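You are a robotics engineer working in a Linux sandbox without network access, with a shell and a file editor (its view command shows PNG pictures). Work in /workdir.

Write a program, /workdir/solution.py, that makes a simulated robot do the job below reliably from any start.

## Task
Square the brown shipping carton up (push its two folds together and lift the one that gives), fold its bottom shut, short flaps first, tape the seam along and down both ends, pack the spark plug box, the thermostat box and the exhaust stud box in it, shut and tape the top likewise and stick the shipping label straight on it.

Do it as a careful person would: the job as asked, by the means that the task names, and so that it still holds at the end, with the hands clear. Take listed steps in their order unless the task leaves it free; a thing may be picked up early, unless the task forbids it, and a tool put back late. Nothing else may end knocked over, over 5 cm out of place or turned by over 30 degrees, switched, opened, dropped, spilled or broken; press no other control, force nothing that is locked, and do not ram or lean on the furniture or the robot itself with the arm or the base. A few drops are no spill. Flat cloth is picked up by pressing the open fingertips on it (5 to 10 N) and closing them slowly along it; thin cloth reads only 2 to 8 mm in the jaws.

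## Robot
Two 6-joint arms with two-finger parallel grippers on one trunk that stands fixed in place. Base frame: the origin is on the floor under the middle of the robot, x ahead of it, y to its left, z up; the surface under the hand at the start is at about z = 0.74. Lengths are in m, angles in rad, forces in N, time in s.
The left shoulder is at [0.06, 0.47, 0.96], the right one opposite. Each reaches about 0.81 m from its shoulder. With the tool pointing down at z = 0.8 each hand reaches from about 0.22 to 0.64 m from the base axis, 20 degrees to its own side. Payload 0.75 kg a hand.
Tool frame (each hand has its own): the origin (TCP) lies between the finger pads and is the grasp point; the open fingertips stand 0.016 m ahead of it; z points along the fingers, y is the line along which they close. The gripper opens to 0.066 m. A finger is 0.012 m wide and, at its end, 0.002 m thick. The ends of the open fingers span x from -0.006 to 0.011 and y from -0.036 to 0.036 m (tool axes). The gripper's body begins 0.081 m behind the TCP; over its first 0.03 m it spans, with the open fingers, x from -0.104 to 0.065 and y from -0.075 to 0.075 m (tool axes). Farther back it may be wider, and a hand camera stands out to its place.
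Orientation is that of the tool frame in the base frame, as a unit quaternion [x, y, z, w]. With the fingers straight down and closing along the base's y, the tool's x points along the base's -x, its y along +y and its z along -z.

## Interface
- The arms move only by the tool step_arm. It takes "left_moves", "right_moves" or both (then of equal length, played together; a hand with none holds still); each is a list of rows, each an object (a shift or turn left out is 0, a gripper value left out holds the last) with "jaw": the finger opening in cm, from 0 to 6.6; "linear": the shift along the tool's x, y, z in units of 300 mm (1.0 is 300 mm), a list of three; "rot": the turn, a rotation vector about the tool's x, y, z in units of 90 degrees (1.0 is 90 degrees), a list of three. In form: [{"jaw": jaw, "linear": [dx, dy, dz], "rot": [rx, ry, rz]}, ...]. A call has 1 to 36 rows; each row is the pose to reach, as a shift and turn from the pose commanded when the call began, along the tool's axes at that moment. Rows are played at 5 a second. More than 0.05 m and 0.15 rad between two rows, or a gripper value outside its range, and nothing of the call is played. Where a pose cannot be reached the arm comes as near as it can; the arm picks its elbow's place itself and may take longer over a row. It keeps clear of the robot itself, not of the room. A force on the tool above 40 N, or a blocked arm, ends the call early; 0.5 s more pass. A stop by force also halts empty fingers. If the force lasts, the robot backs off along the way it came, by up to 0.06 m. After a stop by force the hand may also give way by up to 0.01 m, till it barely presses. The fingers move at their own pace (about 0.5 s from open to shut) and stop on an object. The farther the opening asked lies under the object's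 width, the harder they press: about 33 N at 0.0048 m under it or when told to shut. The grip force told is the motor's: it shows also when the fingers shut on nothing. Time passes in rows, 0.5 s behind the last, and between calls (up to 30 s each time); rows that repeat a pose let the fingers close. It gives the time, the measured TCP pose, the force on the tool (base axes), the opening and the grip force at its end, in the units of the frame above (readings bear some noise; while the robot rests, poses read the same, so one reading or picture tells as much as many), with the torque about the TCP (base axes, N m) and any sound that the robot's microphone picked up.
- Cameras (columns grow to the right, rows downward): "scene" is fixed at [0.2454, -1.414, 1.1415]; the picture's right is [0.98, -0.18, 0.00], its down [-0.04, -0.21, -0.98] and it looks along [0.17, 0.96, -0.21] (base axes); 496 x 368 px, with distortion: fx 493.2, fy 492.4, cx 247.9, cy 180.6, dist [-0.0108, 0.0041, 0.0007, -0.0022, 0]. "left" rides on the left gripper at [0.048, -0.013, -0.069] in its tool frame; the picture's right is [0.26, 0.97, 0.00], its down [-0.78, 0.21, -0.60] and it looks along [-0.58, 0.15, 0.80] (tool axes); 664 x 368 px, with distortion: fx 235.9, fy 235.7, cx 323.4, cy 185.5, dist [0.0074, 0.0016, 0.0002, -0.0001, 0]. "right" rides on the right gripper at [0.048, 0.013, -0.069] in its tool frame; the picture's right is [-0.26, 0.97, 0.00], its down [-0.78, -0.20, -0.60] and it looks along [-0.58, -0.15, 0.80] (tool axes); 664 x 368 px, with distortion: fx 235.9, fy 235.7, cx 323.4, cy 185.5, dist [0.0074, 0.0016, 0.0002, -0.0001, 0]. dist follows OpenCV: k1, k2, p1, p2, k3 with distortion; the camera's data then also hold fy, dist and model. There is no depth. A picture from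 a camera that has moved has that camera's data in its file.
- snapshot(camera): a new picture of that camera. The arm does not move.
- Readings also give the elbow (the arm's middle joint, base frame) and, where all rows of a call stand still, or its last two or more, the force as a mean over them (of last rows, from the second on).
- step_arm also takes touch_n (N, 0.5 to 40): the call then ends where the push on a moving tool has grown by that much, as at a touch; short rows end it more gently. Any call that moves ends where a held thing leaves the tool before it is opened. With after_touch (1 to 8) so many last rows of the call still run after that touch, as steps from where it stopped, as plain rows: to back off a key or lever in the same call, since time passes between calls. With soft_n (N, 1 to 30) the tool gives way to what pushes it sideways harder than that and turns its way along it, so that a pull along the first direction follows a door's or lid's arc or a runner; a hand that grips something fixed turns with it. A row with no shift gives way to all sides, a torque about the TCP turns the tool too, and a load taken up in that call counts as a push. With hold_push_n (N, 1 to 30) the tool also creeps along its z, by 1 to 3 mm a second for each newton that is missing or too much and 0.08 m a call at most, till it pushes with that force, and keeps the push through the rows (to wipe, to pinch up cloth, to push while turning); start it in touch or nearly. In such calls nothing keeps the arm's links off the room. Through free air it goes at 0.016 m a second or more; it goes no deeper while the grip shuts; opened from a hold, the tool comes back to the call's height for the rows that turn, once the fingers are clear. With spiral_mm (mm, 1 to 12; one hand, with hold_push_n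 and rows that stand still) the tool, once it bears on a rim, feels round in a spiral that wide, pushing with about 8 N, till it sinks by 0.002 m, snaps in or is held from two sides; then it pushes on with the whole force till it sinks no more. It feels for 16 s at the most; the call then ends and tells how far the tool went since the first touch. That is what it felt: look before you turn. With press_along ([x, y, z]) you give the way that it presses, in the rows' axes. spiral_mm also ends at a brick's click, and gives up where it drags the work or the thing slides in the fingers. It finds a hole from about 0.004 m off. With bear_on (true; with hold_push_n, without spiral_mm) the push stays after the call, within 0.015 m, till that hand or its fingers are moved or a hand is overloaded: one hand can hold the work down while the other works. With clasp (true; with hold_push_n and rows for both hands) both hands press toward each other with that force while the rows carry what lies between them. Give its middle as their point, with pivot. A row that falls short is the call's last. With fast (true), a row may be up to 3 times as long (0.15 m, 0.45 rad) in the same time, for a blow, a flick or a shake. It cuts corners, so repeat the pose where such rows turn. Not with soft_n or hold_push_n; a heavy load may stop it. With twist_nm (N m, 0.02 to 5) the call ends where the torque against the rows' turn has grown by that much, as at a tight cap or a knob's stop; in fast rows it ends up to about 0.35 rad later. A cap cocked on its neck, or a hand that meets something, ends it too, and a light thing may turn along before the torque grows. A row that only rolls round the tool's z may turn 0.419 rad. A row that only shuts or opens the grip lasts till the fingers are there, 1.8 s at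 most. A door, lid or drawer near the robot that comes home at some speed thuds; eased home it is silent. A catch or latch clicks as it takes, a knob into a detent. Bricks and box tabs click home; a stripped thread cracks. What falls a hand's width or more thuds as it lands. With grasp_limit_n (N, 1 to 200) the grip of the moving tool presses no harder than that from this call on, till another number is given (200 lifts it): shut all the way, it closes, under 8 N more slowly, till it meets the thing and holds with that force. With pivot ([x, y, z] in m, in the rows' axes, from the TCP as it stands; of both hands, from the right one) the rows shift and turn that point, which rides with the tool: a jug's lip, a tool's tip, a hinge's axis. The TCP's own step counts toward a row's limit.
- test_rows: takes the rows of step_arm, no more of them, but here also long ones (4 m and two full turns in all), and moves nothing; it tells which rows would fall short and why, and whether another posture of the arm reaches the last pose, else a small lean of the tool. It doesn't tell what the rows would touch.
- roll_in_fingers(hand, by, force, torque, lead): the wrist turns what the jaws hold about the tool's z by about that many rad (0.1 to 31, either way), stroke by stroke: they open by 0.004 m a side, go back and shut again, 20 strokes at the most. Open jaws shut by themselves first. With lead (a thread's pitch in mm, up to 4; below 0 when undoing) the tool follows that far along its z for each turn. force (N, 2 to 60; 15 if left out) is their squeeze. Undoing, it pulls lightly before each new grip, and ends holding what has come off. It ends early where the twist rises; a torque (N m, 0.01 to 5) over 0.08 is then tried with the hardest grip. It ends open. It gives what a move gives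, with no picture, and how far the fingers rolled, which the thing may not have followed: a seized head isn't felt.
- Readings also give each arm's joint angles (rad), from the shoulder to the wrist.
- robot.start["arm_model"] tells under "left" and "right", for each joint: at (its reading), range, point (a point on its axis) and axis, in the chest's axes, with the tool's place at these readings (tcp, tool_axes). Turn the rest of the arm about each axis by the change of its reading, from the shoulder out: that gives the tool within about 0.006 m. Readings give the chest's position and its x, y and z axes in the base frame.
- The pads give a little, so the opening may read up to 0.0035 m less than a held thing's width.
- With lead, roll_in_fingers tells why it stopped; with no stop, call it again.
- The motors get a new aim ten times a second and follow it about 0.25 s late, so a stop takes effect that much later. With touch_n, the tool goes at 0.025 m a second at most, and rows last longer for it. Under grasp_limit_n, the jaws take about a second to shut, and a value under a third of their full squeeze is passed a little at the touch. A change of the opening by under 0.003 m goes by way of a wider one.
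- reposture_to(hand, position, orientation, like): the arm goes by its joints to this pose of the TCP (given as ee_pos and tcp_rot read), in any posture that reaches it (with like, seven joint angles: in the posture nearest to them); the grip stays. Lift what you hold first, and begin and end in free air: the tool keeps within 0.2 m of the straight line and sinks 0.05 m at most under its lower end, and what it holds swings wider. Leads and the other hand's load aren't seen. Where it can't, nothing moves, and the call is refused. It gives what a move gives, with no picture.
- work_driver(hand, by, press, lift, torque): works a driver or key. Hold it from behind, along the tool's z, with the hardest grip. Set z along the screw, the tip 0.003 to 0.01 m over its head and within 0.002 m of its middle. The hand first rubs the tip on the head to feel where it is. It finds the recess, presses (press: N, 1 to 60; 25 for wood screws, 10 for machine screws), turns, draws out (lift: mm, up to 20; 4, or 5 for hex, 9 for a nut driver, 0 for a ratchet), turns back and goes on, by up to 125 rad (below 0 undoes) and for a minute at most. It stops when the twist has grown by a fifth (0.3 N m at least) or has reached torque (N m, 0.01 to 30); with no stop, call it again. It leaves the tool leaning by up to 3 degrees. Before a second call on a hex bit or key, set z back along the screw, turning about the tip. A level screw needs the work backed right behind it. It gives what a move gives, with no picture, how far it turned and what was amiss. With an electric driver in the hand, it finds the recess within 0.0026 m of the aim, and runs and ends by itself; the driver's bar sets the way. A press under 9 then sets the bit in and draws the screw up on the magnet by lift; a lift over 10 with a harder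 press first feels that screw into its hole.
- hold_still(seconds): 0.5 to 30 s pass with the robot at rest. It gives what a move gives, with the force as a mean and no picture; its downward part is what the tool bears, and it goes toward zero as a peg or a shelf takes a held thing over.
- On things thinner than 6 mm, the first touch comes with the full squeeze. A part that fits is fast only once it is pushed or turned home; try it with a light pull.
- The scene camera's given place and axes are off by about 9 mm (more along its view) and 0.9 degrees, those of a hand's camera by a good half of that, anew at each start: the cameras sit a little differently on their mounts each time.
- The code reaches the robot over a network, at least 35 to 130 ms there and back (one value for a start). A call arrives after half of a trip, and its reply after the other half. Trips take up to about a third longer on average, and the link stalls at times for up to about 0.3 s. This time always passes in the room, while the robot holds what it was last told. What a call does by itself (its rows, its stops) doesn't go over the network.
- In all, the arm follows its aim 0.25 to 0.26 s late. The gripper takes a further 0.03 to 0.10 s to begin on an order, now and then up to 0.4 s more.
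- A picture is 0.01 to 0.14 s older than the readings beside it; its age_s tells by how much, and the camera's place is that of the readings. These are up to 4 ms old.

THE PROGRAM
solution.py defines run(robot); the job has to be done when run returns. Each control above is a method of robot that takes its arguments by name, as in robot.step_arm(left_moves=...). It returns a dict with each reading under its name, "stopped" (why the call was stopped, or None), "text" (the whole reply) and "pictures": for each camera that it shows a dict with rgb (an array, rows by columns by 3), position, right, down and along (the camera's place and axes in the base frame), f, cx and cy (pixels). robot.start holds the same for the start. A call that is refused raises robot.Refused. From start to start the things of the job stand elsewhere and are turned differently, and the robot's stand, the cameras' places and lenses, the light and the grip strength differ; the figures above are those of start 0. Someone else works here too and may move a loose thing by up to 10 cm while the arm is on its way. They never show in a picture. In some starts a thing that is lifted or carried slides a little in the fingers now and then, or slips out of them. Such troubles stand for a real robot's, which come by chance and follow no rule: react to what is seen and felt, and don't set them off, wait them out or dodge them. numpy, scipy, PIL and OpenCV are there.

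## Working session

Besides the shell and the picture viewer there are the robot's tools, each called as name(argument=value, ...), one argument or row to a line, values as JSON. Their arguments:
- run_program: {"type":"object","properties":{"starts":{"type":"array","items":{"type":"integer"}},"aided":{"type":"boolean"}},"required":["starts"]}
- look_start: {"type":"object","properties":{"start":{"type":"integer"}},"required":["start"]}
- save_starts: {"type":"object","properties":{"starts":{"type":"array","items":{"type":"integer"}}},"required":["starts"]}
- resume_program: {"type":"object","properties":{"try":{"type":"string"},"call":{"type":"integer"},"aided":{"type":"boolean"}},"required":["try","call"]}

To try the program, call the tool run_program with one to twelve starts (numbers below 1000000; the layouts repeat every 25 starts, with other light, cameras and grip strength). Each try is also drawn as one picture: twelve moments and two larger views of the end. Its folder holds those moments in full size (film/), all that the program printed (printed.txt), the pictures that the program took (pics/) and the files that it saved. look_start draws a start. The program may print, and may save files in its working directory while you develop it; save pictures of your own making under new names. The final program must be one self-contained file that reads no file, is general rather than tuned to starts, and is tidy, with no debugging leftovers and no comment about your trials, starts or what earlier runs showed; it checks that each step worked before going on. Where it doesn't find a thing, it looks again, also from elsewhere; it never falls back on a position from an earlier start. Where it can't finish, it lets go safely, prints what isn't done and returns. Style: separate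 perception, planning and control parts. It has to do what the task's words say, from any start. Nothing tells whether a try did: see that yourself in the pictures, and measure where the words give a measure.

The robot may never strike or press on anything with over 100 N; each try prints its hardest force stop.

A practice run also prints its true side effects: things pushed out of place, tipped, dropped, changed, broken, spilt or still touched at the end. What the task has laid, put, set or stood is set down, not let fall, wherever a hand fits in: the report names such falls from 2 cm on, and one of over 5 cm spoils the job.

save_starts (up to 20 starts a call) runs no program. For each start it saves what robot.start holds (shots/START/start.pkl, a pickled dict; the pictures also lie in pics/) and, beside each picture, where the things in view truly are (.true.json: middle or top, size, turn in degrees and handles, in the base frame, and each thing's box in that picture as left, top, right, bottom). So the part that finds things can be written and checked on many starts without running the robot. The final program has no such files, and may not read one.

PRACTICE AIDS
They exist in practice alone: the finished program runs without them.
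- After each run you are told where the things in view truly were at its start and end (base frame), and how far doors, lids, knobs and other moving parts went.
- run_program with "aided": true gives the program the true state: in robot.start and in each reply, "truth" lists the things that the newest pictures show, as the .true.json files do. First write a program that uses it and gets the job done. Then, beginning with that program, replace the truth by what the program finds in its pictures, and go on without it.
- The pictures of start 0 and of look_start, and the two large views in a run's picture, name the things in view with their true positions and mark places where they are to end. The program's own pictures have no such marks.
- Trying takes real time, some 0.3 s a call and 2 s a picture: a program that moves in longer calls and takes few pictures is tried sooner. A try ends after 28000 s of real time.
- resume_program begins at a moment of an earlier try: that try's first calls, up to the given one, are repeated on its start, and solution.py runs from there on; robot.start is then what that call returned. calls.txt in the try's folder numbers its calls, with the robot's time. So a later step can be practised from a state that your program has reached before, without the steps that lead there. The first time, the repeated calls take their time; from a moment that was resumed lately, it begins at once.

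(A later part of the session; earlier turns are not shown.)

```bash
cd /workdir; cat src/p_job.py
```

```text
# =============================================================================
# The job
# =============================================================================

HOLDING_FORCE = 18
STAYS_OPEN = 50 * DEG
# A picture that shows something quite unexpected can also make a fit break down.
TROUBLES = (Failure, ArithmeticError, LookupError, ValueError, cv2.error)


class Job:
    """The steps of the job. Each looks before it acts and checks its result, so that it can be tried again."""

    def __init__(self, robot):
        self.world = World()
        self.pilot = Pilot(robot, self.world)
        self.lookout = Lookout(self.pilot, self.world)
        self.left, self.right = self.arms = self.pilot.arms
        self.squaring_station = self.folding_station = self.taping_station = None
        self.grasp = self.gun_home = self.labelling = None
        self.manoeuvres = []
        self.squeeze = 0.022

    def steps(self):
        closing = [("fold the short flaps", self.fold_short_flaps), ("fold the long flaps", self.fold_long_flaps),
                   ("tape the seam", self.tape_seam)]
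        return [("look over the table", self.lay_out), ("square the carton up", self.square_up),
                ("stand the carton up", self.stand_up), *((f"{what} of the bottom", step) for what, step in closing),
                ("turn the carton over", self.turn_over), ("spread the top flaps", self.splay),
                *((f"pack the {name}", partial(self.pack, name)) for name in PACKING),
                *((f"{what} of the top", step) for what, step in closing), ("stick the label on", self.stick_label)]

    def insist(self, step, tries=5):
        for left in reversed(range(tries)):
            try:
                self.put_back()
                return step()
            except TROUBLES as trouble:
                note("TROUBLE", repr(trouble)[:90], where())
                self.withdraw()
                if not left:
                    raise

    def withdraw(self):
        """Draw the hands away from whatever they were doing."""
        self.pilot.halt()
        self.lookout.in_doubt = True
        for arm in self.arms:
            with suppress(Failure):
                self.pilot.retreat([arm], 0.04, 0.03)

    def put_back(self):
        """Return a box or the tape gun that a failed try has left in a hand or out of its place."""
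        if self.world.carried and self.grasp.arm.held_width:
            self.set_down(self.grasp.arm, self.grasp.pose, HOVER, JAW_OPEN)
        self.world.carried = None
        if self.gun_home:
            self.return_gun()

    def leave(self):
        """Set down what the hands still hold and take them clear."""
        for chore in (self.put_back, self.put_back, partial(self.pilot.begin, {})):
            try:
                chore()
            except TROUBLES:
                self.withdraw()

    # ---- making room

    def lay_out(self):
        self.lookout.survey()
        world, arms = self.world, self.arms
        self.taping_station, taping = plan_taping_station(arms, world.table, world.furniture)
        self.folding_station, folding = plan_folding_station(arms, world.table, world.fixtures, self.taping_station)
        self.squaring_station, squaring = plan_squaring_station(arms, world.table, world.fixtures, self.folding_station)
        self.manoeuvres = taping + folding + squaring
        probe("survey")

    def clear_table(self, manoeuvres):
        """Put aside the boxes that are in the way of these manoeuvres."""
        for _ in range(8):
            plan = plan_clearing(self.arms, self.world, manoeuvres, self.folding_station)
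            if not plan:
                return
            name, grasp, place = plan
            grasp = grasp.adapted(self.lookout.goods(name))
            if grasp:
                self.take(name, grasp)
                self.set_down(grasp.arm, place.pose @ grasp.hold, HOVER, JAW_OPEN)
                self.world.goods[name] = place
                probe(name)
        raise Failure("the boxes do not stay out of the way")

    def take(self, name, grasp):
        pilot, arm = self.pilot, grasp.arm
        pilot.begin({arm: [grasp.pose + HOVER * EZ, grasp.pose]}, jaws={arm: JAW_OPEN}, within=0.003)
        seen = find_goods(name, [pilot.look(arm)], self.world.table)
        probe(name, seen)
        if seen and not grasp.adapted(seen):
            self.world.goods[name] = seen
            raise Failure(f"the {name} has been moved")
        pilot.travel({arm: grasp.pose}, SLOW, within=0.002)
        pilot.seize(arm, name, grasp.box.size[0], 0.007, JAW_OPEN)
        self.grasp, self.world.carried = grasp, name
        arm.load = Block(grasp.hold.inverse(), grasp.box.size + 0.01).spheres
        pilot.move({arm: grasp.pose + HOVER * EZ})

    def set_down(self, arm, pose, height, jaw):
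        """Lower a box from this height until it rests on something, and let it go."""
        pilot = self.pilot
        pilot.go({arm: [pose + height * EZ, pose]}, within=0.003)
        pilot.travel({arm: pose + 0.045 * EZ}, BRISK, within=0.002)
        for above in (0.022, 0):
            pilot.move({arm: pose + above * EZ}, SLOW)
            if arm.lag[2] < -0.01:
                pilot.move({arm: arm.aim - (arm.lag[2] + 0.003) * EZ}, SLOW)
                break
        pilot.grip(arm, jaw)
        self.world.carried = None
        pilot.move({arm: [arm.aim @ Pose(-0.025 * EZ), pose + height * EZ]})

    # ---- erecting the carton

    def place_flat_carton(self):
        """Slide the flat carton to where both hands can work on it; gives its pose."""
        world, pilot, flat = self.world, self.pilot, self.lookout.calibration.carton
        for _ in range(7):
            self.clear_table(self.manoeuvres + list(slidings(self.arms, world, flat, self.squaring_station)))
            flat = self.lookout.flat_carton(flat)
            shift, turn = flat.gap(self.squaring_station)
            if shift < 0.02 and turn < 5 * DEG:
                return flat
            plan = plan_sliding(self.arms, world, flat, self.squaring_station)
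            pilot.begin(plan.ways, jaws=plan.jaws)
            self.lookout.confirm_carton(next(iter(plan.ways)))
            if isinstance(plan, Shifting):
                self.bear(plan, 0.008, [(1, SLOW)], rises=(0.002, 0.004))
                pilot.retreat(self.arms, 0.0, 0.05)
            else:
                arm, way = plan.arm, plan.ways[plan.arm]
                rise = (pilot.touch_table({arm: way[1]})[0] + 0.003) * EZ
                pilot.queue({arm: way[1] + rise}, SLOW)
                pilot.queue({arm: plan.push(0) + rise}, SLOW)
                pilot.move({arm: lambda share: plan.push(share) + rise}, SLOW)
                pilot.move({arm: [plan.push(1, 0.015) + rise, way[-1]]})
            flat = plan.goal
        raise Failure("the flat carton does not slide into place")

    def square_up(self):
        carton = self.lookout.known_carton() if self.lookout.foreseen else self.world.carton
        if carton.skew < STAYS_OPEN:
            carton = self.open_carton(self.place_flat_carton() if carton.skew < 10 * DEG else flat_under(carton))
        if carton.skew < STAYS_OPEN:
            raise Failure("the carton has not stayed open")

    def open_carton(self, flat):
        """Push the folds together, lift the one that gives and bend the carton past square; gives the carton."""
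        pilot, (left, right) = self.pilot, self.arms
        plan = Squaring(self.arms, flat)
        pilot.begin(plan.ways, jaws=plan.jaws)
        self.lookout.confirm_carton(left)
        self.lookout.foreseen = [opened_up := Squaring.result(flat)]
        left_height, right_height = pilot.touch_table({left: plan.stop(0.011, 0), right: plan.push(0.014, 0)})
        pilot.queue({left: plan.stop(0.001, left_height)}, CREEP)
        pilot.move({left: plan.stop(0.001, left_height - 0.002)}, CREEP)
        pilot.travel({right: plan.push(0.008, right_height + 0.008)}, CREEP, within=0.001)
        pilot.move({right: plan.push(-0.011, right_height + 0.009)}, CREEP)
        met = flat.local(right.pose(plan.LIFTING_TIP))[0] - FLAT_HALF
        probe("state", "met", round(met, 4), round(left_height, 4), round(right_height, 4))
        felt = Squaring(self.arms, flat @ Pose((met, 0, right_height)))
        self.squeeze += 0.003
        pilot.move({right: felt.push(-self.squeeze, 0.019)}, CREEP / 2)
        probe("state", "squeezed")
        for start, end in pairwise(vec(6, 20, 45, 75, 94) * DEG):
            pilot.move({left: plan.stop(0.001, left_height + 0.002 * min(1.5, end) - 0.001, end),
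                        right: span(partial(felt.lift, squeeze=self.squeeze), start, end)}, SLOW)
            probe("state", "lift")
        pilot.queue({right: span(lambda lean: felt.lift(94 * DEG, lean=lean), 0, 31 * DEG)}, SLOW)
        pilot.move({right: felt.bend(0)}, CREEP)
        pilot.queue({left: plan.ways[left][-1]})
        for stage in range(5):
            pilot.move({right: span(felt.bend, stage, stage + 1)}, SLOW)
            probe("state", "bend")
        pilot.retreat([right], 0.0, 0.06)
        return self.lookout.carton(opened_up)

    def stand_up(self):
        pilot, carton = self.pilot, self.lookout.known_carton()
        if carton.upright:
            return
        plan = plan_standing(self.arms, self.world.things, carton, self.folding_station)
        arm, way = plan.arm, plan.ways[plan.arm]
        pilot.begin(plan.ways, jaws=plan.jaws)
        self.lookout.confirm_carton(arm)
        pilot.travel({arm: way[1]}, SLOW, within=0.002)
        pilot.queue({arm: plan.hold(0)}, SLOW, jaws={arm: 0.012})
        pilot.seize(arm, "flap", BOARD, 0.0025, plan.jaws[arm])
        probe("state", "pinched", arm.name, arm.opening)
        self.lookout.foreseen = plan.cartons[-1:]
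        try:
            pilot.move({arm: plan.hold})
            pilot.move({arm: plan.hold(1) - (plan.LIFT + 0.001) * EZ}, CREEP)
            probe("state", "stood")
        finally:
            pilot.grip(arm, 0.04)
        pilot.move({arm: way[-1]})
        if not self.lookout.carton(plan.cartons[-1]).upright:
            raise Failure("the carton does not stand")

    # ---- moving it between the hands

    def bear(self, plan, squeeze, legs, rises=()):
        """Clasp the carton, take it through the plan's stages, each leg at its speed, and let go.
        Fingertips that start on the table first rise off it, where they would jam."""
        gap, start = self.pilot.clasp(plan, squeeze), 0
        rises = {arm: (rise - min(0, arm.lag[2])) * EZ for arm, rise in zip(self.arms, rises)}

        def pose(arm, stage):
            return plan.clasp(arm, stage, gap) + rises.get(arm, 0)
        probe("state", "clasped", round(gap, 4))
        self.pilot.queue({arm: pose(arm, 0) for arm in rises}, CREEP)
        for end, speed in legs:
            self.pilot.move({arm: span(partial(pose, arm), start, end) for arm in self.arms}, speed)
            probe("state", "borne")
            start = end
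        self.pilot.move({arm: plan.ways[arm][-1] + rises.get(arm, 0) for arm in self.arms}, SLOW)

    def bring_to(self, station, within=0.02, work=None):
        """Carry the upright carton to a station, unless it is there or the work can be done where it is; gives the carton."""
        for _ in range(3):
            carton = self.lookout.known_carton()
            shift, turn = station_of(carton).gap(station)
            if max(shift, 0.2 * turn) < within or work and work(self.arms, carton).merit(self.world.things) > 0.3:
                return carton
            plan = plan_carrying(self.arms, self.world.things, carton, station)
            self.pilot.begin(plan.ways, jaws=plan.jaws)
            self.lookout.confirm_carton(self.left)
            self.bear(plan, 0.01, [(1, SLOW)])
            self.lookout.carton(plan.cartons[-1].resting())
        raise Failure("the carton does not follow the hands")

    def turn_over(self):
        if self.lookout.known_carton().flaps[1].min() > SHUT_FLAP:
            return
        plan = turning_over(self.arms, self.bring_to(self.taping_station, 0.03), self.folding_station)
        self.pilot.begin(plan.ways, jaws=plan.jaws)
        self.lookout.confirm_carton(self.left)
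        self.lookout.foreseen = [turned := plan.cartons[-1].turned_over().resting()]
        self.bear(plan, 0.016, [(1, SLOW), (5, BRISK), (6, CREEP)])
        if self.lookout.carton(turned).flaps[1].min() < SHUT_FLAP:
            raise Failure("the carton has not turned over")

    # ---- flaps

    def swing_flaps(self, plan, start, end, rounds=0):
        paths = {arm: span(partial(plan.push, arm), start, end) for arm in self.arms}
        self.pilot.press(paths, rounds) if rounds else self.pilot.move(paths, SLOW)
        probe("state", "swing", round(end / DEG))

    def reach_flaps(self, plan):
        self.pilot.begin(plan.ways, jaws=plan.jaws)
        self.lookout.confirm_carton(self.left)
        self.pilot.travel({arm: way[1] for arm, way in plan.ways.items()}, BRISK, within=0.002)
        self.pilot.queue({arm: plan.push(arm, plan.start) for arm in self.arms}, SLOW)

    def fold_short_flaps(self):
        carton = self.bring_to(self.folding_station, 0.03, ShortFolding)
        plan = ShortFolding(self.arms, carton)
        self.reach_flaps(plan)
        self.swing_flaps(plan, 0, np.pi / 2, 2)
        self.swing_flaps(plan, np.pi / 2, plan.OVERBEND, 2)
        self.swing_flaps(plan, plan.OVERBEND, 70 * DEG)
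        self.pilot.retreat(self.arms, 0.06, 0.0)
        squared = Carton(carton.pose, np.pi / 2, carton.flaps)
        if self.lookout.carton(squared.folded(np.pi / 2, carton.flaps[0, 0])).flaps[0, 1::2].min() < 45 * DEG:
            raise Failure("a short flap has sprung open")

    def fold_long_flaps(self):
        carton = self.bring_to(self.folding_station, 0.03)
        plan = LongFolding(self.arms, carton)
        self.reach_flaps(plan)
        for start, end in pairwise((plan.start, 0, 100 * DEG, 40 * DEG)):
            self.swing_flaps(plan, start, end)
        self.pilot.retreat(self.arms, 0.0, 0.04)
        if self.lookout.carton(carton.folded(np.pi / 2, 40 * DEG)).flaps[0].min() < 25 * DEG:
            raise Failure("a long flap has sprung open")

    def splay(self):
        carton = self.bring_to(self.folding_station)
        plan = Splaying(self.arms, carton)
        self.reach_flaps(plan)
        self.swing_flaps(plan, 0, plan.OVERBEND, 1)
        self.swing_flaps(plan, plan.OVERBEND, -30 * DEG)
        self.pilot.retreat(self.arms, 0.0, 0.05)
        if self.lookout.carton(carton.folded(0, plan.REST)).flaps[0, ::2].max() > -35 * DEG:
            raise Failure("a long flap has not stayed out")

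    # ---- packing

    def pack(self, name):
        world, lookout = self.world, self.lookout
        if not (lookout.in_doubt and lookout.packed(name)):
            self.put_in(name, self.bring_to(self.folding_station, 0.035))
            if not lookout.packed(name):
                raise Failure(f"the {name} is not in the carton")
        probe(name, None, "packed")
        del world.goods[name]

    def put_in(self, name, carton):
        box = self.lookout.goods(name)
        plan = plan_packing(self.arms[:1], box, name, carton, self.world.obstacles(box))
        if not plan:
            self.clear_table(self.manoeuvres)
            raise Failure(f"the {name} could not be packed from where it was")
        grasp, pose = plan
        self.take(name, grasp)
        self.pilot.go({grasp.arm: [pose + 0.16 * EZ, pose]})
        self.lookout.confirm_carton(grasp.arm)
        self.set_down(grasp.arm, pose, 0.16, box.size[0] + 0.008)

    # ---- taping

    def tape_seam(self):
        if self.lookout.in_doubt and self.lookout.taped():
            return
        plan = Taping(self.arms, self.bring_to(self.taping_station, 0.015))
        self.take_gun(self.lookout.gun(), plan.postures[self.right][1])
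        self.pilot.go({self.right: plan.ways[self.right]}, BRISK, within=0.002)
        plan = Taping(self.arms, self.world.carton, self.lookout.gun_in_hand(plan))
        self.hold_flaps(plan)
        self.cut_tape(self.lay_tape(self.anchor_tape(plan)))
        self.return_gun()
        if not self.lookout.taped():
            raise Failure("the tape does not cover the seam and both ends")

    def take_gun(self, gun, bend=None):
        pilot, arm, pose = self.pilot, self.right, gun @ Taping.GRIP
        pilot.go({arm: [pose @ Pose(-0.06 * EZ), pose]}, jaws={arm: 0.044}, bend=bend)
        if not gun_lies_at(pilot.look(arm), gun):
            raise Failure("the tape gun has been moved")
        self.gun_home = self.gun_home or gun
        pilot.travel({arm: pose}, SLOW, within=0.001)
        pilot.seize(arm, "tape gun's handle", 0.022, 0.004, 0.044)
        arm.load, self.world.gun = GUN.at(Taping.GRIP.inverse()), None
        pilot.move({arm: pose + 0.06 * EZ}, SLOW)

    def return_gun(self):
        for _ in range(3):
            if self.right.held_width:
                self.set_gun_down()
            gun = self.lookout.gun()
            shift, turn = (gun @ Taping.GRIP).gap(self.gun_home @ Taping.GRIP)
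            if shift < 0.022 and turn < 12 * DEG:
                self.gun_home = None
                return
            self.take_gun(gun)
        raise Failure("the tape gun is not back in its place")

    def set_gun_down(self):
        pilot, arm, pose = self.pilot, self.right, self.gun_home @ Taping.GRIP
        pilot.begin({arm: [pose + 0.07 * EZ, pose]}, BRISK, bend=arm.bend)
        pilot.move({arm: pose + 0.04 * EZ}, SLOW)
        with suppress(Blocked):
            pilot.move({arm: pose + 0.001 * EZ}, CREEP / 2, touch_n=15)
        probe("state", "gun down", (arm.pose.p - pose.p).round(3))
        pilot.grip(arm, 0.044)
        self.world.gun = self.gun_home
        pilot.move({arm: arm.aim @ Pose(-0.05 * EZ)}, SLOW)

    def hold_flaps(self, plan):
        pilot, arm = self.pilot, self.left
        pilot.go({arm: plan.ways[arm]}, within=0.002)
        self.lookout.confirm_carton(arm)
        pilot.move({arm: plan.hold_flaps(0)}, SLOW)
        pilot.grip(arm, 0.04)
        pilot.bear_down(arm, HOLDING_FORCE)
        probe("state", "holding")
        self.world.carton = self.world.carton.folded(np.pi / 2, np.pi / 2)

    def anchor_tape(self, plan):
        """Roll the tape's end onto the carton; once it sticks, the tape is heard to rip off its roll.
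        Gives the plan as corrected by where the roller has met the carton."""
        pilot = self.pilot
        for _ in range(3):
            pilot.travel({self.right: plan.roller(*plan.START)}, SLOW, within=0.002)
            pilot.heard = ""
            x, _ = self.roll(plan, plan.UP)
            plan = self.follow_carton(plan, x - plan.ON_THE_WALL)
            probe("state", "heard", pilot.heard)
            if "rip" in pilot.heard:
                return plan
            pilot.queue({self.right: [plan.roller(*plan.OFF_THE_WALL), plan.roller(*plan.READY)]}, SLOW)
            pilot.bear_down(self.left, HOLDING_FORCE + 6)
        raise Failure("the tape's end does not stick")

    def lay_tape(self, plan):
        """Roll the tape along the seam and down the far end; gives the plan as corrected on the way."""
        pilot, left = self.pilot, self.left
        self.roll(plan, plan.ONTO_THE_TOP)
        pilot.retreat([left], 0.03, 0.02)
        pilot.go(plan.steadying.ways, jaws=plan.steadying.jaws, within=0.002)
        pilot.move({left: plan.steady(0)}, SLOW)
        pilot.bear_down(left, HOLDING_FORCE)
        probe("state", "steady")
        self.roll(plan, plan.ALONG, SLOW)
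        x, z, lean = plan.OVER_THE_EDGE[-1]
        for _ in range(3):
            reached, height = self.roll(plan, plan.OVER_THE_EDGE)
            if reached < x - 8:
                break
            plan = self.follow_carton(plan, -12)
        while height > 3 - plan.TAIL and z > -plan.TAIL:
            z -= min(12, height + plan.TAIL)
            _, height = self.roll(plan, [(x, z, lean)])
        return plan

    def cut_tape(self, plan):
        pilot = self.pilot
        self.roll(plan, plan.CUT)
        if "snap" not in pilot.heard:
            self.roll(plan, plan.CUT_HARDER)
        self.roll(plan, plan.AWAY[:1])
        pilot.move({self.right: plan.roller(*plan.AWAY[1])})
        pilot.retreat([self.left], 0.0, 0.04)

    def follow_carton(self, plan, shift):
        """The plan for a carton that the roller has pushed along by so many mm."""
        self.world.carton = carton = self.world.carton.moved(self.world.carton.pose @ Pose(shift / 1000 * EX))
        return Taping(self.arms, carton, plan.grip)

    def roll(self, plan, stations, speed=CREEP):
        """Take the roller through stations, steering it back onto the seam; gives where it has got to, in mm."""
        for station in stations:
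            aside = 0.8 * np.clip(self.right.lag @ plan.top.R[:, 1], -0.012, 0.012)
            self.pilot.move({self.right: plan.roller(*station) + aside * plan.top.R[:, 1]}, speed)
            probe("roller", plan, station)
        return 1000 * plan.top.local((self.right.pose @ plan.grip.inverse()).p)[::2]

    # ---- the label

    def stick_label(self):
        plan = self.labelling or self.peel_label()
        if plan.holder.loaded:
            self.aim_label(plan)
            self.lay_label(plan)
        else:
            self.pilot.begin({plan.presser: plan.ways[plan.presser]}, jaws={plan.presser: plan.jaws[plan.presser]})
            self.dab(plan, plan.WHILE_HELD)
        self.dab(plan, plan.WHEN_FREE)
        self.pilot.move({plan.presser: [plan.press(plan.WHEN_FREE[-1], 0.02), plan.ways[plan.presser][0]]})
        if abs(self.lookout.label_on_carton(plan).yaw) > 8 * DEG:
            print("The label is on, but not straight.")

    def peel_label(self):
        """Draw the label off the feeder; gives the plan for sticking it on."""
        self.lookout.known_carton()
        pilot, carton = self.pilot, self.bring_to(plan_labelling_station(self.arms, self.world))
        label = self.lookout.label_on_feeder()
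        if not label:
            raise Failure("there is no label on the feeder")
        peeling, plan = plan_labelling(self.arms, carton, label)
        arm, way = peeling.arm, peeling.ways[peeling.arm]
        pilot.begin(peeling.ways, jaws=peeling.jaws, within=0.002)
        pilot.travel({arm: way[1]}, SLOW, within=0.001)
        pilot.grip(arm, 0.0)
        self.labelling, arm.load = plan, Block(plan.hold.inverse() @ Pose(-0.02 * EZ), LABEL.size + 0.04 * EZ).spheres
        pilot.move({arm: way[2:]}, CREEP)
        return plan

    def aim_label(self, plan):
        """Bring the label over its spot, and see how it sits in the fingers."""
        self.pilot.go(plan.ways, BRISK, jaws=plan.jaws, within=0.002)
        hold = self.lookout.label_in_hand(plan)
        if not hold:
            if self.lookout.label_on_feeder():
                self.labelling = None
                self.pilot.grip(plan.holder, JAW_OPEN)
                raise Failure("the label has stayed on the feeder")
            self.pilot.go(plan.ways, BRISK, jaws=plan.jaws, within=0.002)
        self.lookout.confirm_carton(plan.presser)
        plan.hold = hold or plan.hold

    def lay_label(self, plan):
        """Lay the label down and press its free end on; then the holder slips out from under the other."""
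        pilot, holder = self.pilot, plan.holder
        pilot.travel({holder: plan.lay(-0.02, 0.065)}, SLOW, within=0.002)
        pilot.move({holder: [plan.lay(-0.022, 0.045), plan.lay(-0.031, 0.025), plan.lay(-0.035, 0.008)]}, CREEP)
        probe("state", "laid")
        pilot.travel({plan.presser: plan.press(plan.WHILE_HELD[0], 0.015)}, within=0.002)
        self.dab(plan, plan.WHILE_HELD)
        holder.let_go()
        pilot.move({holder: plan.lay(-0.035, 0.012)}, CREEP, jaws={holder: 0.008})
        pilot.queue({holder: plan.lay(-0.07, 0.016)}, CREEP)
        pilot.move({holder: plan.lay(-0.13, 0.04)})

    def dab(self, plan, places):
        """Press the fingertips on the label at each place; a stroke would drag the light carton along."""
        arm = plan.presser
        for x in places:
            self.pilot.queue({arm: [plan.press(plan.spot.local(arm.aim(FINGERTIP))[0], 0.008), plan.press(x, 0.008)]}, SLOW)
            self.pilot.move({arm: plan.press(x, -0.007)}, CREEP)
        probe("state", "dabbed")
```

```bash
cd /workdir; cat src/a_head.py src/a_shape.py src/k_moves.py
```

```text
"""Erect, tape, pack, close and label a shipping carton with two arms.

Parts: geometry and kinematics, perception, planning, control, and the job's steps.
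Lengths are in metres and angles in radians, in the robot's base frame.
"""
import re
from contextlib import suppress
from functools import cached_property, lru_cache, partial
from itertools import islice, pairwise, product

import cv2
import numpy as np
from scipy.ndimage import binary_fill_holes, map_coordinates
from scipy.optimize import least_squares
from scipy.sparse.csgraph import dijkstra
from scipy.spatial.transform import Rotation

# =============================================================================
# Geometry
# =============================================================================

DEG = np.pi / 180
EX, EY, EZ = np.eye(3)
TABLE = 0.74

# The carton: inside length and width, board, the creases' distance from its middle, flaps.
LENGTH, WIDTH, BOARD = 0.22, 0.15, 0.0035
LONG_CREASE, SHORT_CREASE, FLAP, SLOT = 0.0507, 0.0468, 0.0763, 0.003


def vec(*values):
    return np.array(values, float)


def unit(v):
    v = np.asarray(v, float)
    return v / np.linalg.norm(v)


def wrap(angle, period=2 * np.pi):
    return (angle + period / 2) % period - period / 2


def rot_x(a):
    c, s = np.cos(a), np.sin(a)
    return np.array([[1, 0, 0], [0, c, -s], [0, s, c]])


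def rot_y(a):
    c, s = np.cos(a), np.sin(a)
    return np.array([[c, 0, s], [0, 1, 0], [-s, 0, c]])


def rot_z(a):
    c, s = np.cos(a), np.sin(a)
    return np.array([[c, -s, 0], [s, c, 0], [0, 0, 1]])


def rot(vector):
    return cv2.Rodrigues(np.array(vector, float))[0]


def rot_vector(matrix):
    return Rotation.from_matrix(matrix).as_rotvec()


def axes(z, x=None, y=None):
    """The frame with this z whose x (or y) is nearest to the one given."""
    z = unit(z)
    y = unit(np.cross(z, np.cross(y, z) if x is None else x))
    return np.column_stack([np.cross(y, z), y, z])


def heading(v):
    return np.arctan2(v[1], v[0])


def direction(azimuth, dip=0.0):
    return vec(np.cos(azimuth) * np.cos(dip), np.sin(azimuth) * np.cos(dip), -np.sin(dip))


class Pose:
    """A rigid placement; calling it maps local points to the outer frame."""

    def __init__(self, p=(0, 0, 0), R=None):
        self.p = np.array(p, float)
        self.R = np.eye(3) if R is None else R

    def __call__(self, points):
        return np.asarray(points, float) @ self.R.T + self.p

    def __matmul__(self, other):
        return Pose(self(other.p), self.R @ other.R)

    def __add__(self, shift):
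        return Pose(self.p + shift, self.R)

    def __sub__(self, shift):
        return Pose(self.p - shift, self.R)

    def inverse(self):
        return Pose(-self.p @ self.R, self.R.T)

    def local(self, points):
        return (np.asarray(points, float) - self.p) @ self.R

    def toward(self, other, share):
        turn = rot_vector(self.R.T @ other.R)
        return Pose(self.p + share * (other.p - self.p), self.R @ rot(share * turn))

    def gap(self, other):
        cosine = (np.trace(self.R.T @ other.R) - 1) / 2
        return np.linalg.norm(other.p - self.p), np.arccos(np.clip(cosine, -1, 1))

    @property
    def yaw(self):
        return heading(self.R[:, 0])


def on_table(x, y, yaw, height=0.0):
    return Pose((x, y, TABLE + height), rot_z(yaw))


def stride(a, b):
    shift, turn = a.gap(b)
    return max(shift, turn * TURN_RADIUS)


def polyline(poses):
    marks = np.cumsum([0] + [stride(a, b) + 1e-9 for a, b in zip(poses, poses[1:])])

    def path(share):
        at = np.interp(share * marks[-1], marks, np.arange(len(poses)))
        k = min(int(at), len(poses) - 2)
        return poses[k].toward(poses[k + 1], at - k)
    return path


def span(function, start, end):
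    """The path along which a function's argument goes from start to end."""
    return lambda share: function(start + share * (end - start))


class Failure(Exception):
    """A step of the job could not be done."""


CUBE = np.mgrid[0:2, 0:2, 0:2].reshape(3, -1).T - 0.5
CUBE_EDGES = np.array([p for p in product((-3, -1, 1, 3), repeat=3) if np.abs(p).sum() > 6]) / 6


class Block:
    """A cuboid: the pose of its middle and its size."""

    def __init__(self, pose, size):
        self.pose, self.size = pose, np.array(size, float)

    @property
    def corners(self):
        return self.pose(CUBE * self.size)

    @property
    def edges(self):
        return self.pose(CUBE_EDGES * self.size)

    def at(self, pose):
        return Block(pose @ self.pose, self.size)

    @property
    def spheres(self):
        """Spheres that roughly fill it."""
        radius = np.clip(self.size.min() / 2, 0.002, 0.01)
        steps = [np.linspace(-1, 1, int(np.ceil(side / 0.035)) + (side > 0.01)) * max(0, side / 2 - radius) for side in self.size]
        return Spheres([(*point, radius) for point in product(*steps)]).at(self.pose)

    def hides(self, eye, points):
        """Whether it stands between the eye and each of the points."""
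        start = self.pose.local(eye)
        run = self.pose.local(points) - start + 1e-12
        near, far = np.sort([(-self.size / 2 - start) / run, (self.size / 2 - start) / run], axis=0)
        return np.maximum(near.max(-1), 0) < np.minimum(far.min(-1), 0.97)

    def distance(self, points):
        out = np.abs(self.pose.local(points)) - self.size / 2
        return np.linalg.norm(np.maximum(out, 0), axis=-1) + np.minimum(out.max(-1), 0)


class Spheres:
    """Spheres, as rows of x, y, z and radius, that together cover a thing."""

    def __init__(self, *rows):
        self.rows = np.vstack([np.zeros((0, 4)), *rows])
        self.centres, self.radii = self.rows[:, :3], self.rows[:, 3]

    def at(self, pose):
        return Spheres(np.column_stack([pose(self.centres), self.radii]))

    def distance(self, points):
        return (np.linalg.norm(points[..., None, :] - self.centres, axis=-1) - self.radii).min(-1)

    def gaps(self, obstacles):
        return np.array([(obstacle.distance(self.centres) - self.radii).min() for obstacle in obstacles])


def standing(place, size):
    return Block(on_table(*place, size[2] / 2), size)


def cylinder(x, y, radius, *heights):
    return np.array([vec(x, y, z) + radius * direction(a) for z in heights for a in np.arange(0, 360, 15) * DEG])


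SHUT_FLAP = 75 * DEG


class Carton:
    """The carton about its middle: x along its length, z along the tube. Its walls 0 to 3 face -y, +x, +y and -x;
    skew is the angle between the first two, and flaps holds the folding angles at the +z end and at the -z end."""

    def __init__(self, pose, skew=np.pi / 2, flaps=np.zeros((2, 4))):
        self.pose, self.skew, self.flaps = pose, skew, np.array(flaps, float)

    def wall(self, k):
        """The middle of a wall's inner face: x along it, y inward, z along the tube."""
        across = vec(np.cos(self.skew), np.sin(self.skew), 0)
        middle = (-across * WIDTH, EX * LENGTH, across * WIDTH, -EX * LENGTH)[k] / 2
        return self.pose @ Pose(middle, rot_z(k // 2 * np.pi + k % 2 * self.skew))

    def flap(self, k, end=0, angle=None):
        """The middle of a flap's crease: x along it, y out of the flap's inner face, z toward its edge."""
        angle = self.flaps[end, k] if angle is None else angle
        crease = Pose(EZ * (SHORT_CREASE if k % 2 else LONG_CREASE), rot_x(-angle))
        return self.wall(k) @ Pose(R=rot_y(np.pi * end)) @ crease

    def panels(self):
        """The four walls, then the flaps of both ends, as Blocks."""
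        spans, heights = (LENGTH, WIDTH) * 2, (2 * LONG_CREASE, 2 * SHORT_CREASE) * 2
        walls = [Block(self.wall(k) @ Pose(-EY * BOARD / 2), (spans[k], BOARD, heights[k])) for k in range(4)]
        return walls + [Block(self.flap(k, end) @ Pose((0, -BOARD / 2, FLAP / 2)), (spans[k] - 2 * SLOT, BOARD, FLAP))
                        for end in (0, 1) for k in range(4)]

    def moved(self, pose):
        return Carton(pose, self.skew, self.flaps)

    def folded(self, short, long):
        return Carton(self.pose, self.skew, [(long, short) * 2, self.flaps[1]])

    def resting(self, gap=0.0):
        """Lowered or raised until it rests on the table."""
        return self.moved(self.pose + (TABLE + gap - min(panel.corners[:, 2].min() for panel in self.panels())) * EZ)

    def turned_over(self):
        """The same carton, described with its ends swapped."""
        return Carton(self.pose @ Pose(R=rot_x(np.pi)), np.pi - self.skew, self.flaps[::-1, [2, 1, 0, 3]])

    @property
    def upright(self):
        return self.pose.R[2, 2] > 0.9

    @property
    def top(self):
        return self.pose @ Pose((LONG_CREASE + BOARD) * EZ)


def lying_carton(flat, skew):
    """The carton opened to this angle from where it lay flat."""
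    return Carton(flat @ Pose((WIDTH / 2 * (np.cos(skew) - 1), 0, BOARD + WIDTH / 2 * np.sin(skew)), rot_x(np.pi / 2)), skew)


def flat_under(carton):
    """Where a carton that lies on its side would lie if it were flat."""
    return carton.pose @ lying_carton(Pose(), carton.skew).pose.inverse()


# =============================================================================
# Planning: manoeuvres
# =============================================================================

SHUT = 0.002
SPRUNG_BACK = 72 * DEG


def between(x, xs, *columns):
    """Each column's value at x."""
    return [np.interp(x, xs, column) for column in columns]


class Manoeuvre:
    """The plan of one step. ways holds each working arm's key poses and jaws its opening; cartons lists the
    shapes that the carton takes meanwhile."""
    cartons = ()

    def __init__(self, ways, jaws):
        self.ways, self.jaws = ways, jaws

    @cached_property
    def postures(self):
        """For each arm, its ease and the wrist's bend."""
        return {arm: arm.chain.best_bend(way) for arm, way in self.ways.items()}

    @cached_property
    def volume(self):
        """The room that hands and carton take."""
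        hands = [hand_spheres(self.jaws[arm]).at(pose).rows for arm, way in self.ways.items() for pose in way]
        rows = np.vstack(hands + [panel.spheres.rows for carton in self.cartons for panel in carton.panels()])
        return Spheres(rows)

    def merit(self, fixtures, at_least=-1.0):
        """1 or more if it is within easy reach and well clear of the fixtures; below 0 it is cramped."""
        ease = min(ease for ease, _ in self.postures.values()) / (10 * DEG)
        return ease if ease <= at_least else min(ease, (self.volume.gaps(fixtures).min() - 0.008) / 0.015)


class Shove:
    """A push on an edge of the flat carton, along an azimuth of its frame. Off the middle it also turns the carton."""
    GYRATION = 0.11

    def __init__(self, azimuth, aside, distance):
        self.azimuth, self.distance = azimuth, distance
        along, across, half = direction(azimuth), direction(azimuth + np.pi / 2), vec(FLAT_HALF, LONG_CREASE + FLAP, 0)
        offset = aside * (abs(across @ half) - 0.047) + 1e-6
        self.point = offset * across - along * half
        self.pivot, self.lever = -self.GYRATION ** 2 / offset * across, offset + self.GYRATION ** 2 / offset
        self.result = self.motion(1)

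    def motion(self, share):
        return Pose(self.pivot, rot_z(-share * self.distance / self.lever)) @ Pose(-self.pivot)


class Sliding(Manoeuvre):
    """Two fingertips that brush the table give the flat carton a Shove."""

    def __init__(self, arm, flat, shove, dip, roll):
        self.arm, self.flat, self.shove, self.R = arm, flat, shove, pointing(shove.azimuth, dip, roll)
        self.goal = flat @ shove.result
        self.ways = {arm: [self.push(0, 0.018) + 0.07 * EZ, self.push(0, 0.018), self.push(1), self.push(1, 0.02) + 0.05 * EZ]}
        self.jaws = {arm: JAW_OPEN}

    def push(self, share, gap=0.005):
        point = self.shove.point - gap * direction(self.shove.azimuth) - 0.001 * EZ
        return self.flat @ self.shove.motion(share) @ tips_at(point, self.R)


class Shifting(Manoeuvre):
    """Both hands press lightly on the flat carton's folds and slide it between them."""
    last = 1

    def __init__(self, arms, flat, goal, dips):
        self.flat, self.goal, self.dips = flat, goal, dict(zip(arms, vec(*dips) * DEG))
        self.ways = {arm: [self.clasp(arm, 0, 0.015) + 0.07 * EZ, self.clasp(arm, 0, 0.012), self.clasp(arm, 0.5),
                           self.clasp(arm, 1), self.clasp(arm, 1, 0.02)] for arm in arms}
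        self.jaws = dict.fromkeys(arms, JAW_OPEN)

    def clasp(self, arm, stage, gap=0.0):
        R = pointing(np.pi * (arm.name == "right"), self.dips[arm])
        return self.flat.toward(self.goal, stage) @ tips_at(vec(-arm.chain.side * (FLAT_HALF + 0.005 + gap), 0, -0.001), R)


class Squaring(Manoeuvre):
    """The left fingers stop the flat carton's low fold. One right finger pushes the raised fold against them and
    lifts it; then the other bears on the top and bends the carton past square, so that it stays open."""
    SPAN = 0.055
    LIFTING_TIP, BEARING_TIP, STOPPING_TIP = vec(0.004, -SPAN / 2, 0.016), vec(0.004, SPAN / 2 + 0.001, 0.016), vec(-0.001, 0, 0.016)

    def __init__(self, arms, flat):
        self.flat = flat
        left, right = arms
        self.ways = {left: [self.stop(0.012, 0.06), self.stop(0.012, 0.004), self.stop(0.002, 0.006, 94 * DEG)],
                     right: [self.push(0.014, 0.07), self.push(0, 0.008), *(self.lift(a * DEG) for a in (20, 45, 75, 94)),
                             *(self.bend(stage) for stage in range(6))]}
        self.ways[left].append(self.ways[left][-1] @ Pose(-0.1 * EZ))
        self.jaws = {left: 0.06, right: self.SPAN}
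        self.cartons = [lying_carton(flat, angle * DEG) for angle in (2, 90, 130)]

    @staticmethod
    def result(flat):
        return lying_carton(flat @ Pose(0.025 * EX), SPRUNG_BACK)

    def stop(self, gap, height, opened=0.0):
        R = pointing(0, np.interp(opened / DEG, (6, 45, 100), (67, 47, 41)) * DEG)
        return self.flat @ Pose(vec(-FLAT_HALF - gap, 0, height) - R @ self.STOPPING_TIP, R)

    def right_hand(self, point, dip, tip):
        R = pointing(np.pi, dip, np.pi / 2)
        return self.flat @ Pose(point - R @ tip, R)

    def push(self, gap, height):
        return self.right_hand(vec(FLAT_HALF + gap, 0, height), 69 * DEG, self.LIFTING_TIP)

    @staticmethod
    def fold(opened):
        return vec(FLAT_HALF - WIDTH + WIDTH * np.cos(opened), 0, BOARD + WIDTH * np.sin(opened))

    def lift(self, opened, squeeze=0.025, lean=0.0):
        x, z, dip = between(opened / DEG, (6, 30, 60, 90), (-squeeze, -0.008, -0.003, 0),
                            (-0.001, -0.003, -0.006, -0.006), (69, 63, 55, 55))
        return self.right_hand(self.fold(opened) + (x, 0, z), dip * DEG + lean, self.LIFTING_TIP)

    def bend(self, stage):
        opened, shift, press, dip = between(stage, range(6), (94, 110, 130, 110, 90, 70), (0, 0, 0.02, 0.02, 0.02, 0.02),
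                                            (0.015, 0.015, 0.008, 0.004, 0.002, 0), (92, 100, 100, 100, 92, 92))
        return self.right_hand(self.fold(opened * DEG) + (shift - self.SPAN, 0, BOARD - press), dip * DEG, self.BEARING_TIP)


class Standing(Manoeuvre):
    """A hand pinches the lying carton's upper flap, at a slant to its edge, and stands the carton on end."""
    LIFT = 0.018

    def __init__(self, arm, carton, station, slant, camera_up):
        self.arm, self.carton, self.goal = arm, carton, station
        side = arm.chain.side
        R = axes((-side * np.sin(slant), 0, -np.cos(slant)), x=side * (-1 if camera_up else 1) * EX)
        self.pinch = tips_at(vec(0.02 * side, -BOARD / 2, FLAP - 0.03), R)
        astride = tips_at(carton.flap(2)(self.pinch(FINGERTIP)) - 0.005 * EZ, self.hold(0).R)
        self.ways = {arm: [astride @ Pose(-0.06 * EZ) - 0.02 * EZ, astride, *(self.hold(share) for share in np.linspace(0, 1, 6)),
                           self.hold(1) @ Pose(-0.06 * EZ)]}
        self.jaws = {arm: 0.055}
        self.cartons = [self.carton_at(share, sag).resting() for share in np.linspace(0.2, 1, 5) for sag in (0.15, 0)]

    def carton_at(self, share, sag=0.0):
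        """The carton at a share of its way; as it hangs from the flap, its turn may stay behind by the share sag."""
        start = self.carton.pose
        pose = Pose(start.toward(self.goal, share).p, start.toward(self.goal, share - sag).R)
        return self.carton.moved(pose).resting(self.LIFT * min(1, 2 * share))

    def hold(self, share):
        return self.carton_at(share).flap(2, 0, -26 * DEG * max(0, 1 - 3 * share)) @ self.pinch


class ShortFolding(Manoeuvre):
    """Each hand pushes the short flap on its side far enough in that it stays; this also squares the carton."""
    start, OVERBEND = 0, 158 * DEG

    def __init__(self, arms, carton):
        self.carton = carton
        self.ways = {arm: [self.push(arm, 0, 0.035) + 0.04 * EZ, self.push(arm, 0, 0.012), self.push(arm, np.pi / 2),
                           self.push(arm, self.OVERBEND)] for arm in arms}
        self.jaws, self.cartons = dict.fromkeys(arms, SHUT), [carton]

    def push(self, arm, angle, gap=0.0):
        squared = (np.pi / 2 - self.carton.skew) * np.clip(angle / (70 * DEG), 0, 1)
        carton = Carton(self.carton.pose @ Pose(R=rot_z(-squared / 4)), self.carton.skew + squared)
        out, dip = between(angle / DEG, (0, 45, 90, 130, 150), (0.055, 0.055, 0.04, 0.036, 0.034), (45, 57, 70, 85, 85))
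        k = end_wall(arm)
        R = pointing(heading(carton.wall(k).R[:, 1]), dip * DEG, -arm.chain.side * np.pi / 2)
        return tips_at(carton.flap(k, 0, angle)((0, -BOARD - 0.002 - gap, out)), R)


def end_wall(arm):
    return 3 if arm.name == "left" else 1


def long_wall(arm):
    return 2 if arm.name == "left" else 0


class LongFolding(Manoeuvre):
    """The left hand folds the far long flap down and the right hand the near one."""

    def __init__(self, arms, carton):
        self.carton = carton
        self.start = min(-1 * DEG, carton.flaps[0, ::2].min())
        self.ways = {arm: [self.push(arm, self.start, 0.016) + 0.06 * EZ, self.push(arm, self.start, 0.016), self.push(arm, 0),
                           self.push(arm, 100 * DEG)] for arm in arms}
        self.jaws, self.cartons = dict(zip(arms, (SHUT, JAW_OPEN))), [carton]

    def push(self, arm, angle, gap=0.0):
        """Where the flap leans outward, the fingertips keep below its edge and the fingers' sides push."""
        yaw, turn = self.carton.pose.yaw, np.interp(angle / DEG, (0, 70), (22, 10)) * DEG
        R = pointing(yaw - turn, 40 * DEG, -np.pi / 2) if arm.name == "left" else pointing(yaw + np.pi / 2, 60 * DEG)
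        edge = self.carton.flap(long_wall(arm), 0, angle) @ Pose(FLAP * EZ, rot_x(min(0, angle)))
        return tips_at(edge((0, -BOARD - 0.005 - gap, -0.02 + 0.004 * min(0, angle))), R)


class Splaying(Manoeuvre):
    """Both hands bend the long flaps outward, to make room for the hand that packs."""
    start, OVERBEND, REST = 0, -100 * DEG, -52 * DEG

    def __init__(self, arms, carton):
        self.carton = carton
        self.ways = {arm: [self.push(arm, 0, 0.025) + 0.05 * EZ, self.push(arm, 0, 0.025), self.push(arm, self.OVERBEND)]
                     for arm in arms}
        self.jaws, self.cartons = dict.fromkeys(arms, SHUT), [carton.folded(0, self.OVERBEND)]

    def push(self, arm, angle, gap=0.0):
        R = pointing(self.carton.pose.yaw + np.pi * (arm.name == "right"), 55 * DEG)
        return tips_at(self.carton.flap(long_wall(arm), 0, angle)((0, 0.002 + gap, 0.06)), R)


class Clasping(Manoeuvre):
    """Both hands press their open fingertips on the carton's ends and take it through some poses."""

    def __init__(self, arms, carton, poses, tilts, rolls, height):
        self.carton, self.poses, self.tilts, self.height = carton, poses, vec(*tilts) * DEG, height
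        self.rolls, self.last = dict(zip(arms, vec(*rolls) * DEG)), len(poses) - 1
        self.ways = {arm: [self.clasp(arm, 0, 0.05) + 0.04 * EZ, *(self.clasp(arm, stage) for stage in range(len(poses))),
                           self.clasp(arm, self.last, 0.03)] for arm in arms}
        self.jaws, self.cartons = dict.fromkeys(arms, 0.06), [carton.moved(pose) for pose in poses]

    def clasp(self, arm, stage, gap=0.0):
        k = min(int(stage), self.last - 1)
        wall = self.carton.moved(self.poses[k].toward(self.poses[k + 1], stage - k)).wall(end_wall(arm))
        tilt = np.interp(stage, range(len(self.tilts)), self.tilts)
        R = wall.R @ axes(EY, x=-EZ) @ rot_z(self.rolls[arm]) @ rot_y(tilt)
        return tips_at(wall((0, -BOARD - gap - 0.004 * abs(np.sin(tilt)), self.height)), R)


def carrying(arms, carton, station, tilt=35, rolls=(-10, 20)):
    goal = Pose((*station.p[:2], carton.pose.p[2] + 0.003), station.R)
    return Clasping(arms, carton, [carton.pose, goal], (tilt, tilt), rolls, -0.005)


def turning_over(arms, carton, station):
    aloft = on_table(min(station.p[0], 0.38), -0.06, -np.pi / 2, 0.2)
    poses = [carton.pose, *(aloft @ Pose(R=rot_x(-angle * DEG)) for angle in (0, 60, 120, 180)),
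             *(station @ Pose(height * EZ, rot_x(np.pi)) for height in (0.09, 0.052))]
    return Clasping(arms, carton, poses, (30, 25, 8, -8, -25, -35, -35), (-20, 20), -0.015)


class Taping(Manoeuvre):
    """The right hand rolls the gun up the carton's right end, along the seam and down the left end, and leans it
    back onto its blade. The left hand holds the flaps down ahead of the roller, then steadies the carton's edge.
    The roller's stations give its place along the carton and above its top, in mm, and the gun's lean in degrees."""
    GRIP = tips_at(vec(-0.172, 0.035, -0.023), pointing(0, 57 * DEG))
    READY, START = (160, -45, 16), (133, -60, 16)
    UP, ON_THE_WALL, OFF_THE_WALL = [(103, -52, 13), (103, -3, 13)], 124, (150, -3, 16)
    ONTO_THE_TOP = [(109, 14, 15), (102, 21, 15), (88, 16, 15), (83, -5, 15), (10, -6, 15)]
    ALONG = [(-40, -6, 28), (-90, -6, 50)]
    OVER_THE_EDGE = [(-115, -6, 57), (-131, 2, 60), (-120, -6, 63), (-106, -12, 65)]
    TAIL = 58
    CUT = [(-106, -46, 58), (-106, -50, 50), (-106, -53, 42)]
    CUT_HARDER = [(-104, -58, 35)]
    AWAY = [(-160, -50, 42), (-160, 40, 28)]

    def __init__(self, arms, carton, grip=GRIP):
        self.top, self.grip = carton.top, grip
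        left, right = arms
        stations = [self.READY, self.START, *self.ONTO_THE_TOP[::2], *self.ALONG, (-106, -45, 66), *self.AWAY]
        self.ways = {left: [self.hold_flaps(0.075), self.hold_flaps(0)], right: [self.roller(*s) for s in stations]}
        self.jaws, self.cartons = {left: JAW_OPEN, right: 0.022}, [carton]
        self.steadying = Manoeuvre({left: [self.steady(0.02), self.steady(0)]}, {left: SHUT})

    def roller(self, x, z, lean):
        return self.top @ Pose(vec(x, 0, z) / 1000, axes(-EY, x=-EZ) @ rot_z(lean * DEG)) @ self.grip

    def hold_flaps(self, height):
        R = pointing(0, 42 * DEG)
        return self.top @ Pose(vec(-0.06, 0, height) - R @ vec(0.011, 0, 0.016), R)

    def steady(self, height):
        return self.top @ tips_at(vec(-0.07, 0.062, height), pointing(-45 * DEG, 30 * DEG, np.pi))


class Peeling(Manoeuvre):
    """A hand pinches the label's free end from above and below and draws it off the feeder."""
    PINCH = Pose(-0.035 * EX)

    def __init__(self, arm, label, askew, roll):
        self.arm, self.askew, self.roll = arm, askew, roll
        pinch = tips_at(self.PINCH.p, pointing(askew, 14 * DEG, roll))
        way = [pinch - 0.045 * direction(askew, 10 * DEG)] + [pinch + vec(x, 0, z) for x, z in (
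            (0, 0), (-0.01, 0.003), (-0.04, 0.01), (-0.085, 0.02), (-0.105, 0.05))]
        self.ways, self.jaws = {arm: [label @ pose for pose in way]}, {arm: 0.03}


class Labelling(Manoeuvre):
    """The holder lays the label on a top flap, free end first, and keeps its own body beyond the carton's end.
    The presser presses the label on, from that end. hold is the holder's pose in the label's frame."""
    DROOP = Peeling.PINCH @ Pose(R=rot_y(10 * DEG)) @ Peeling.PINCH.inverse()
    WHILE_HELD, WHEN_FREE = np.linspace(0.04, 0.004, 4), np.linspace(-0.008, -0.044, 4)

    def __init__(self, peeling, presser, carton, flap, turn, dip, roll):
        self.holder, self.presser, self.pressing = peeling.arm, presser, pointing(np.pi, dip, roll)
        self.hold = tips_at(Peeling.PINCH.p, pointing(peeling.askew, 0, peeling.roll))
        self.pitch = 21 * DEG / np.cos(peeling.askew)
        self.spot = carton.top @ Pose(0.038 * flap * EY, rot_z(turn)) @ Pose(-0.055 * abs(peeling.askew) * EX)
        self.ways = {self.holder: [self.lay(-0.02, 0.085), self.lay(-0.035, 0.008), self.lay(-0.13, 0.04)],
                     presser: [self.press(0.11, 0.08), self.press(0.04, 0), self.press(-0.044, 0)]}
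        self.jaws = {self.holder: 0.0, presser: 0.04}

    def lay(self, x, height):
        return self.spot @ Pose((x, 0, height), rot_y(self.pitch)) @ Peeling.PINCH.inverse() @ self.hold

    def press(self, x, height):
        return self.spot @ tips_at(vec(x, 0, height + 0.003), self.pressing)
```

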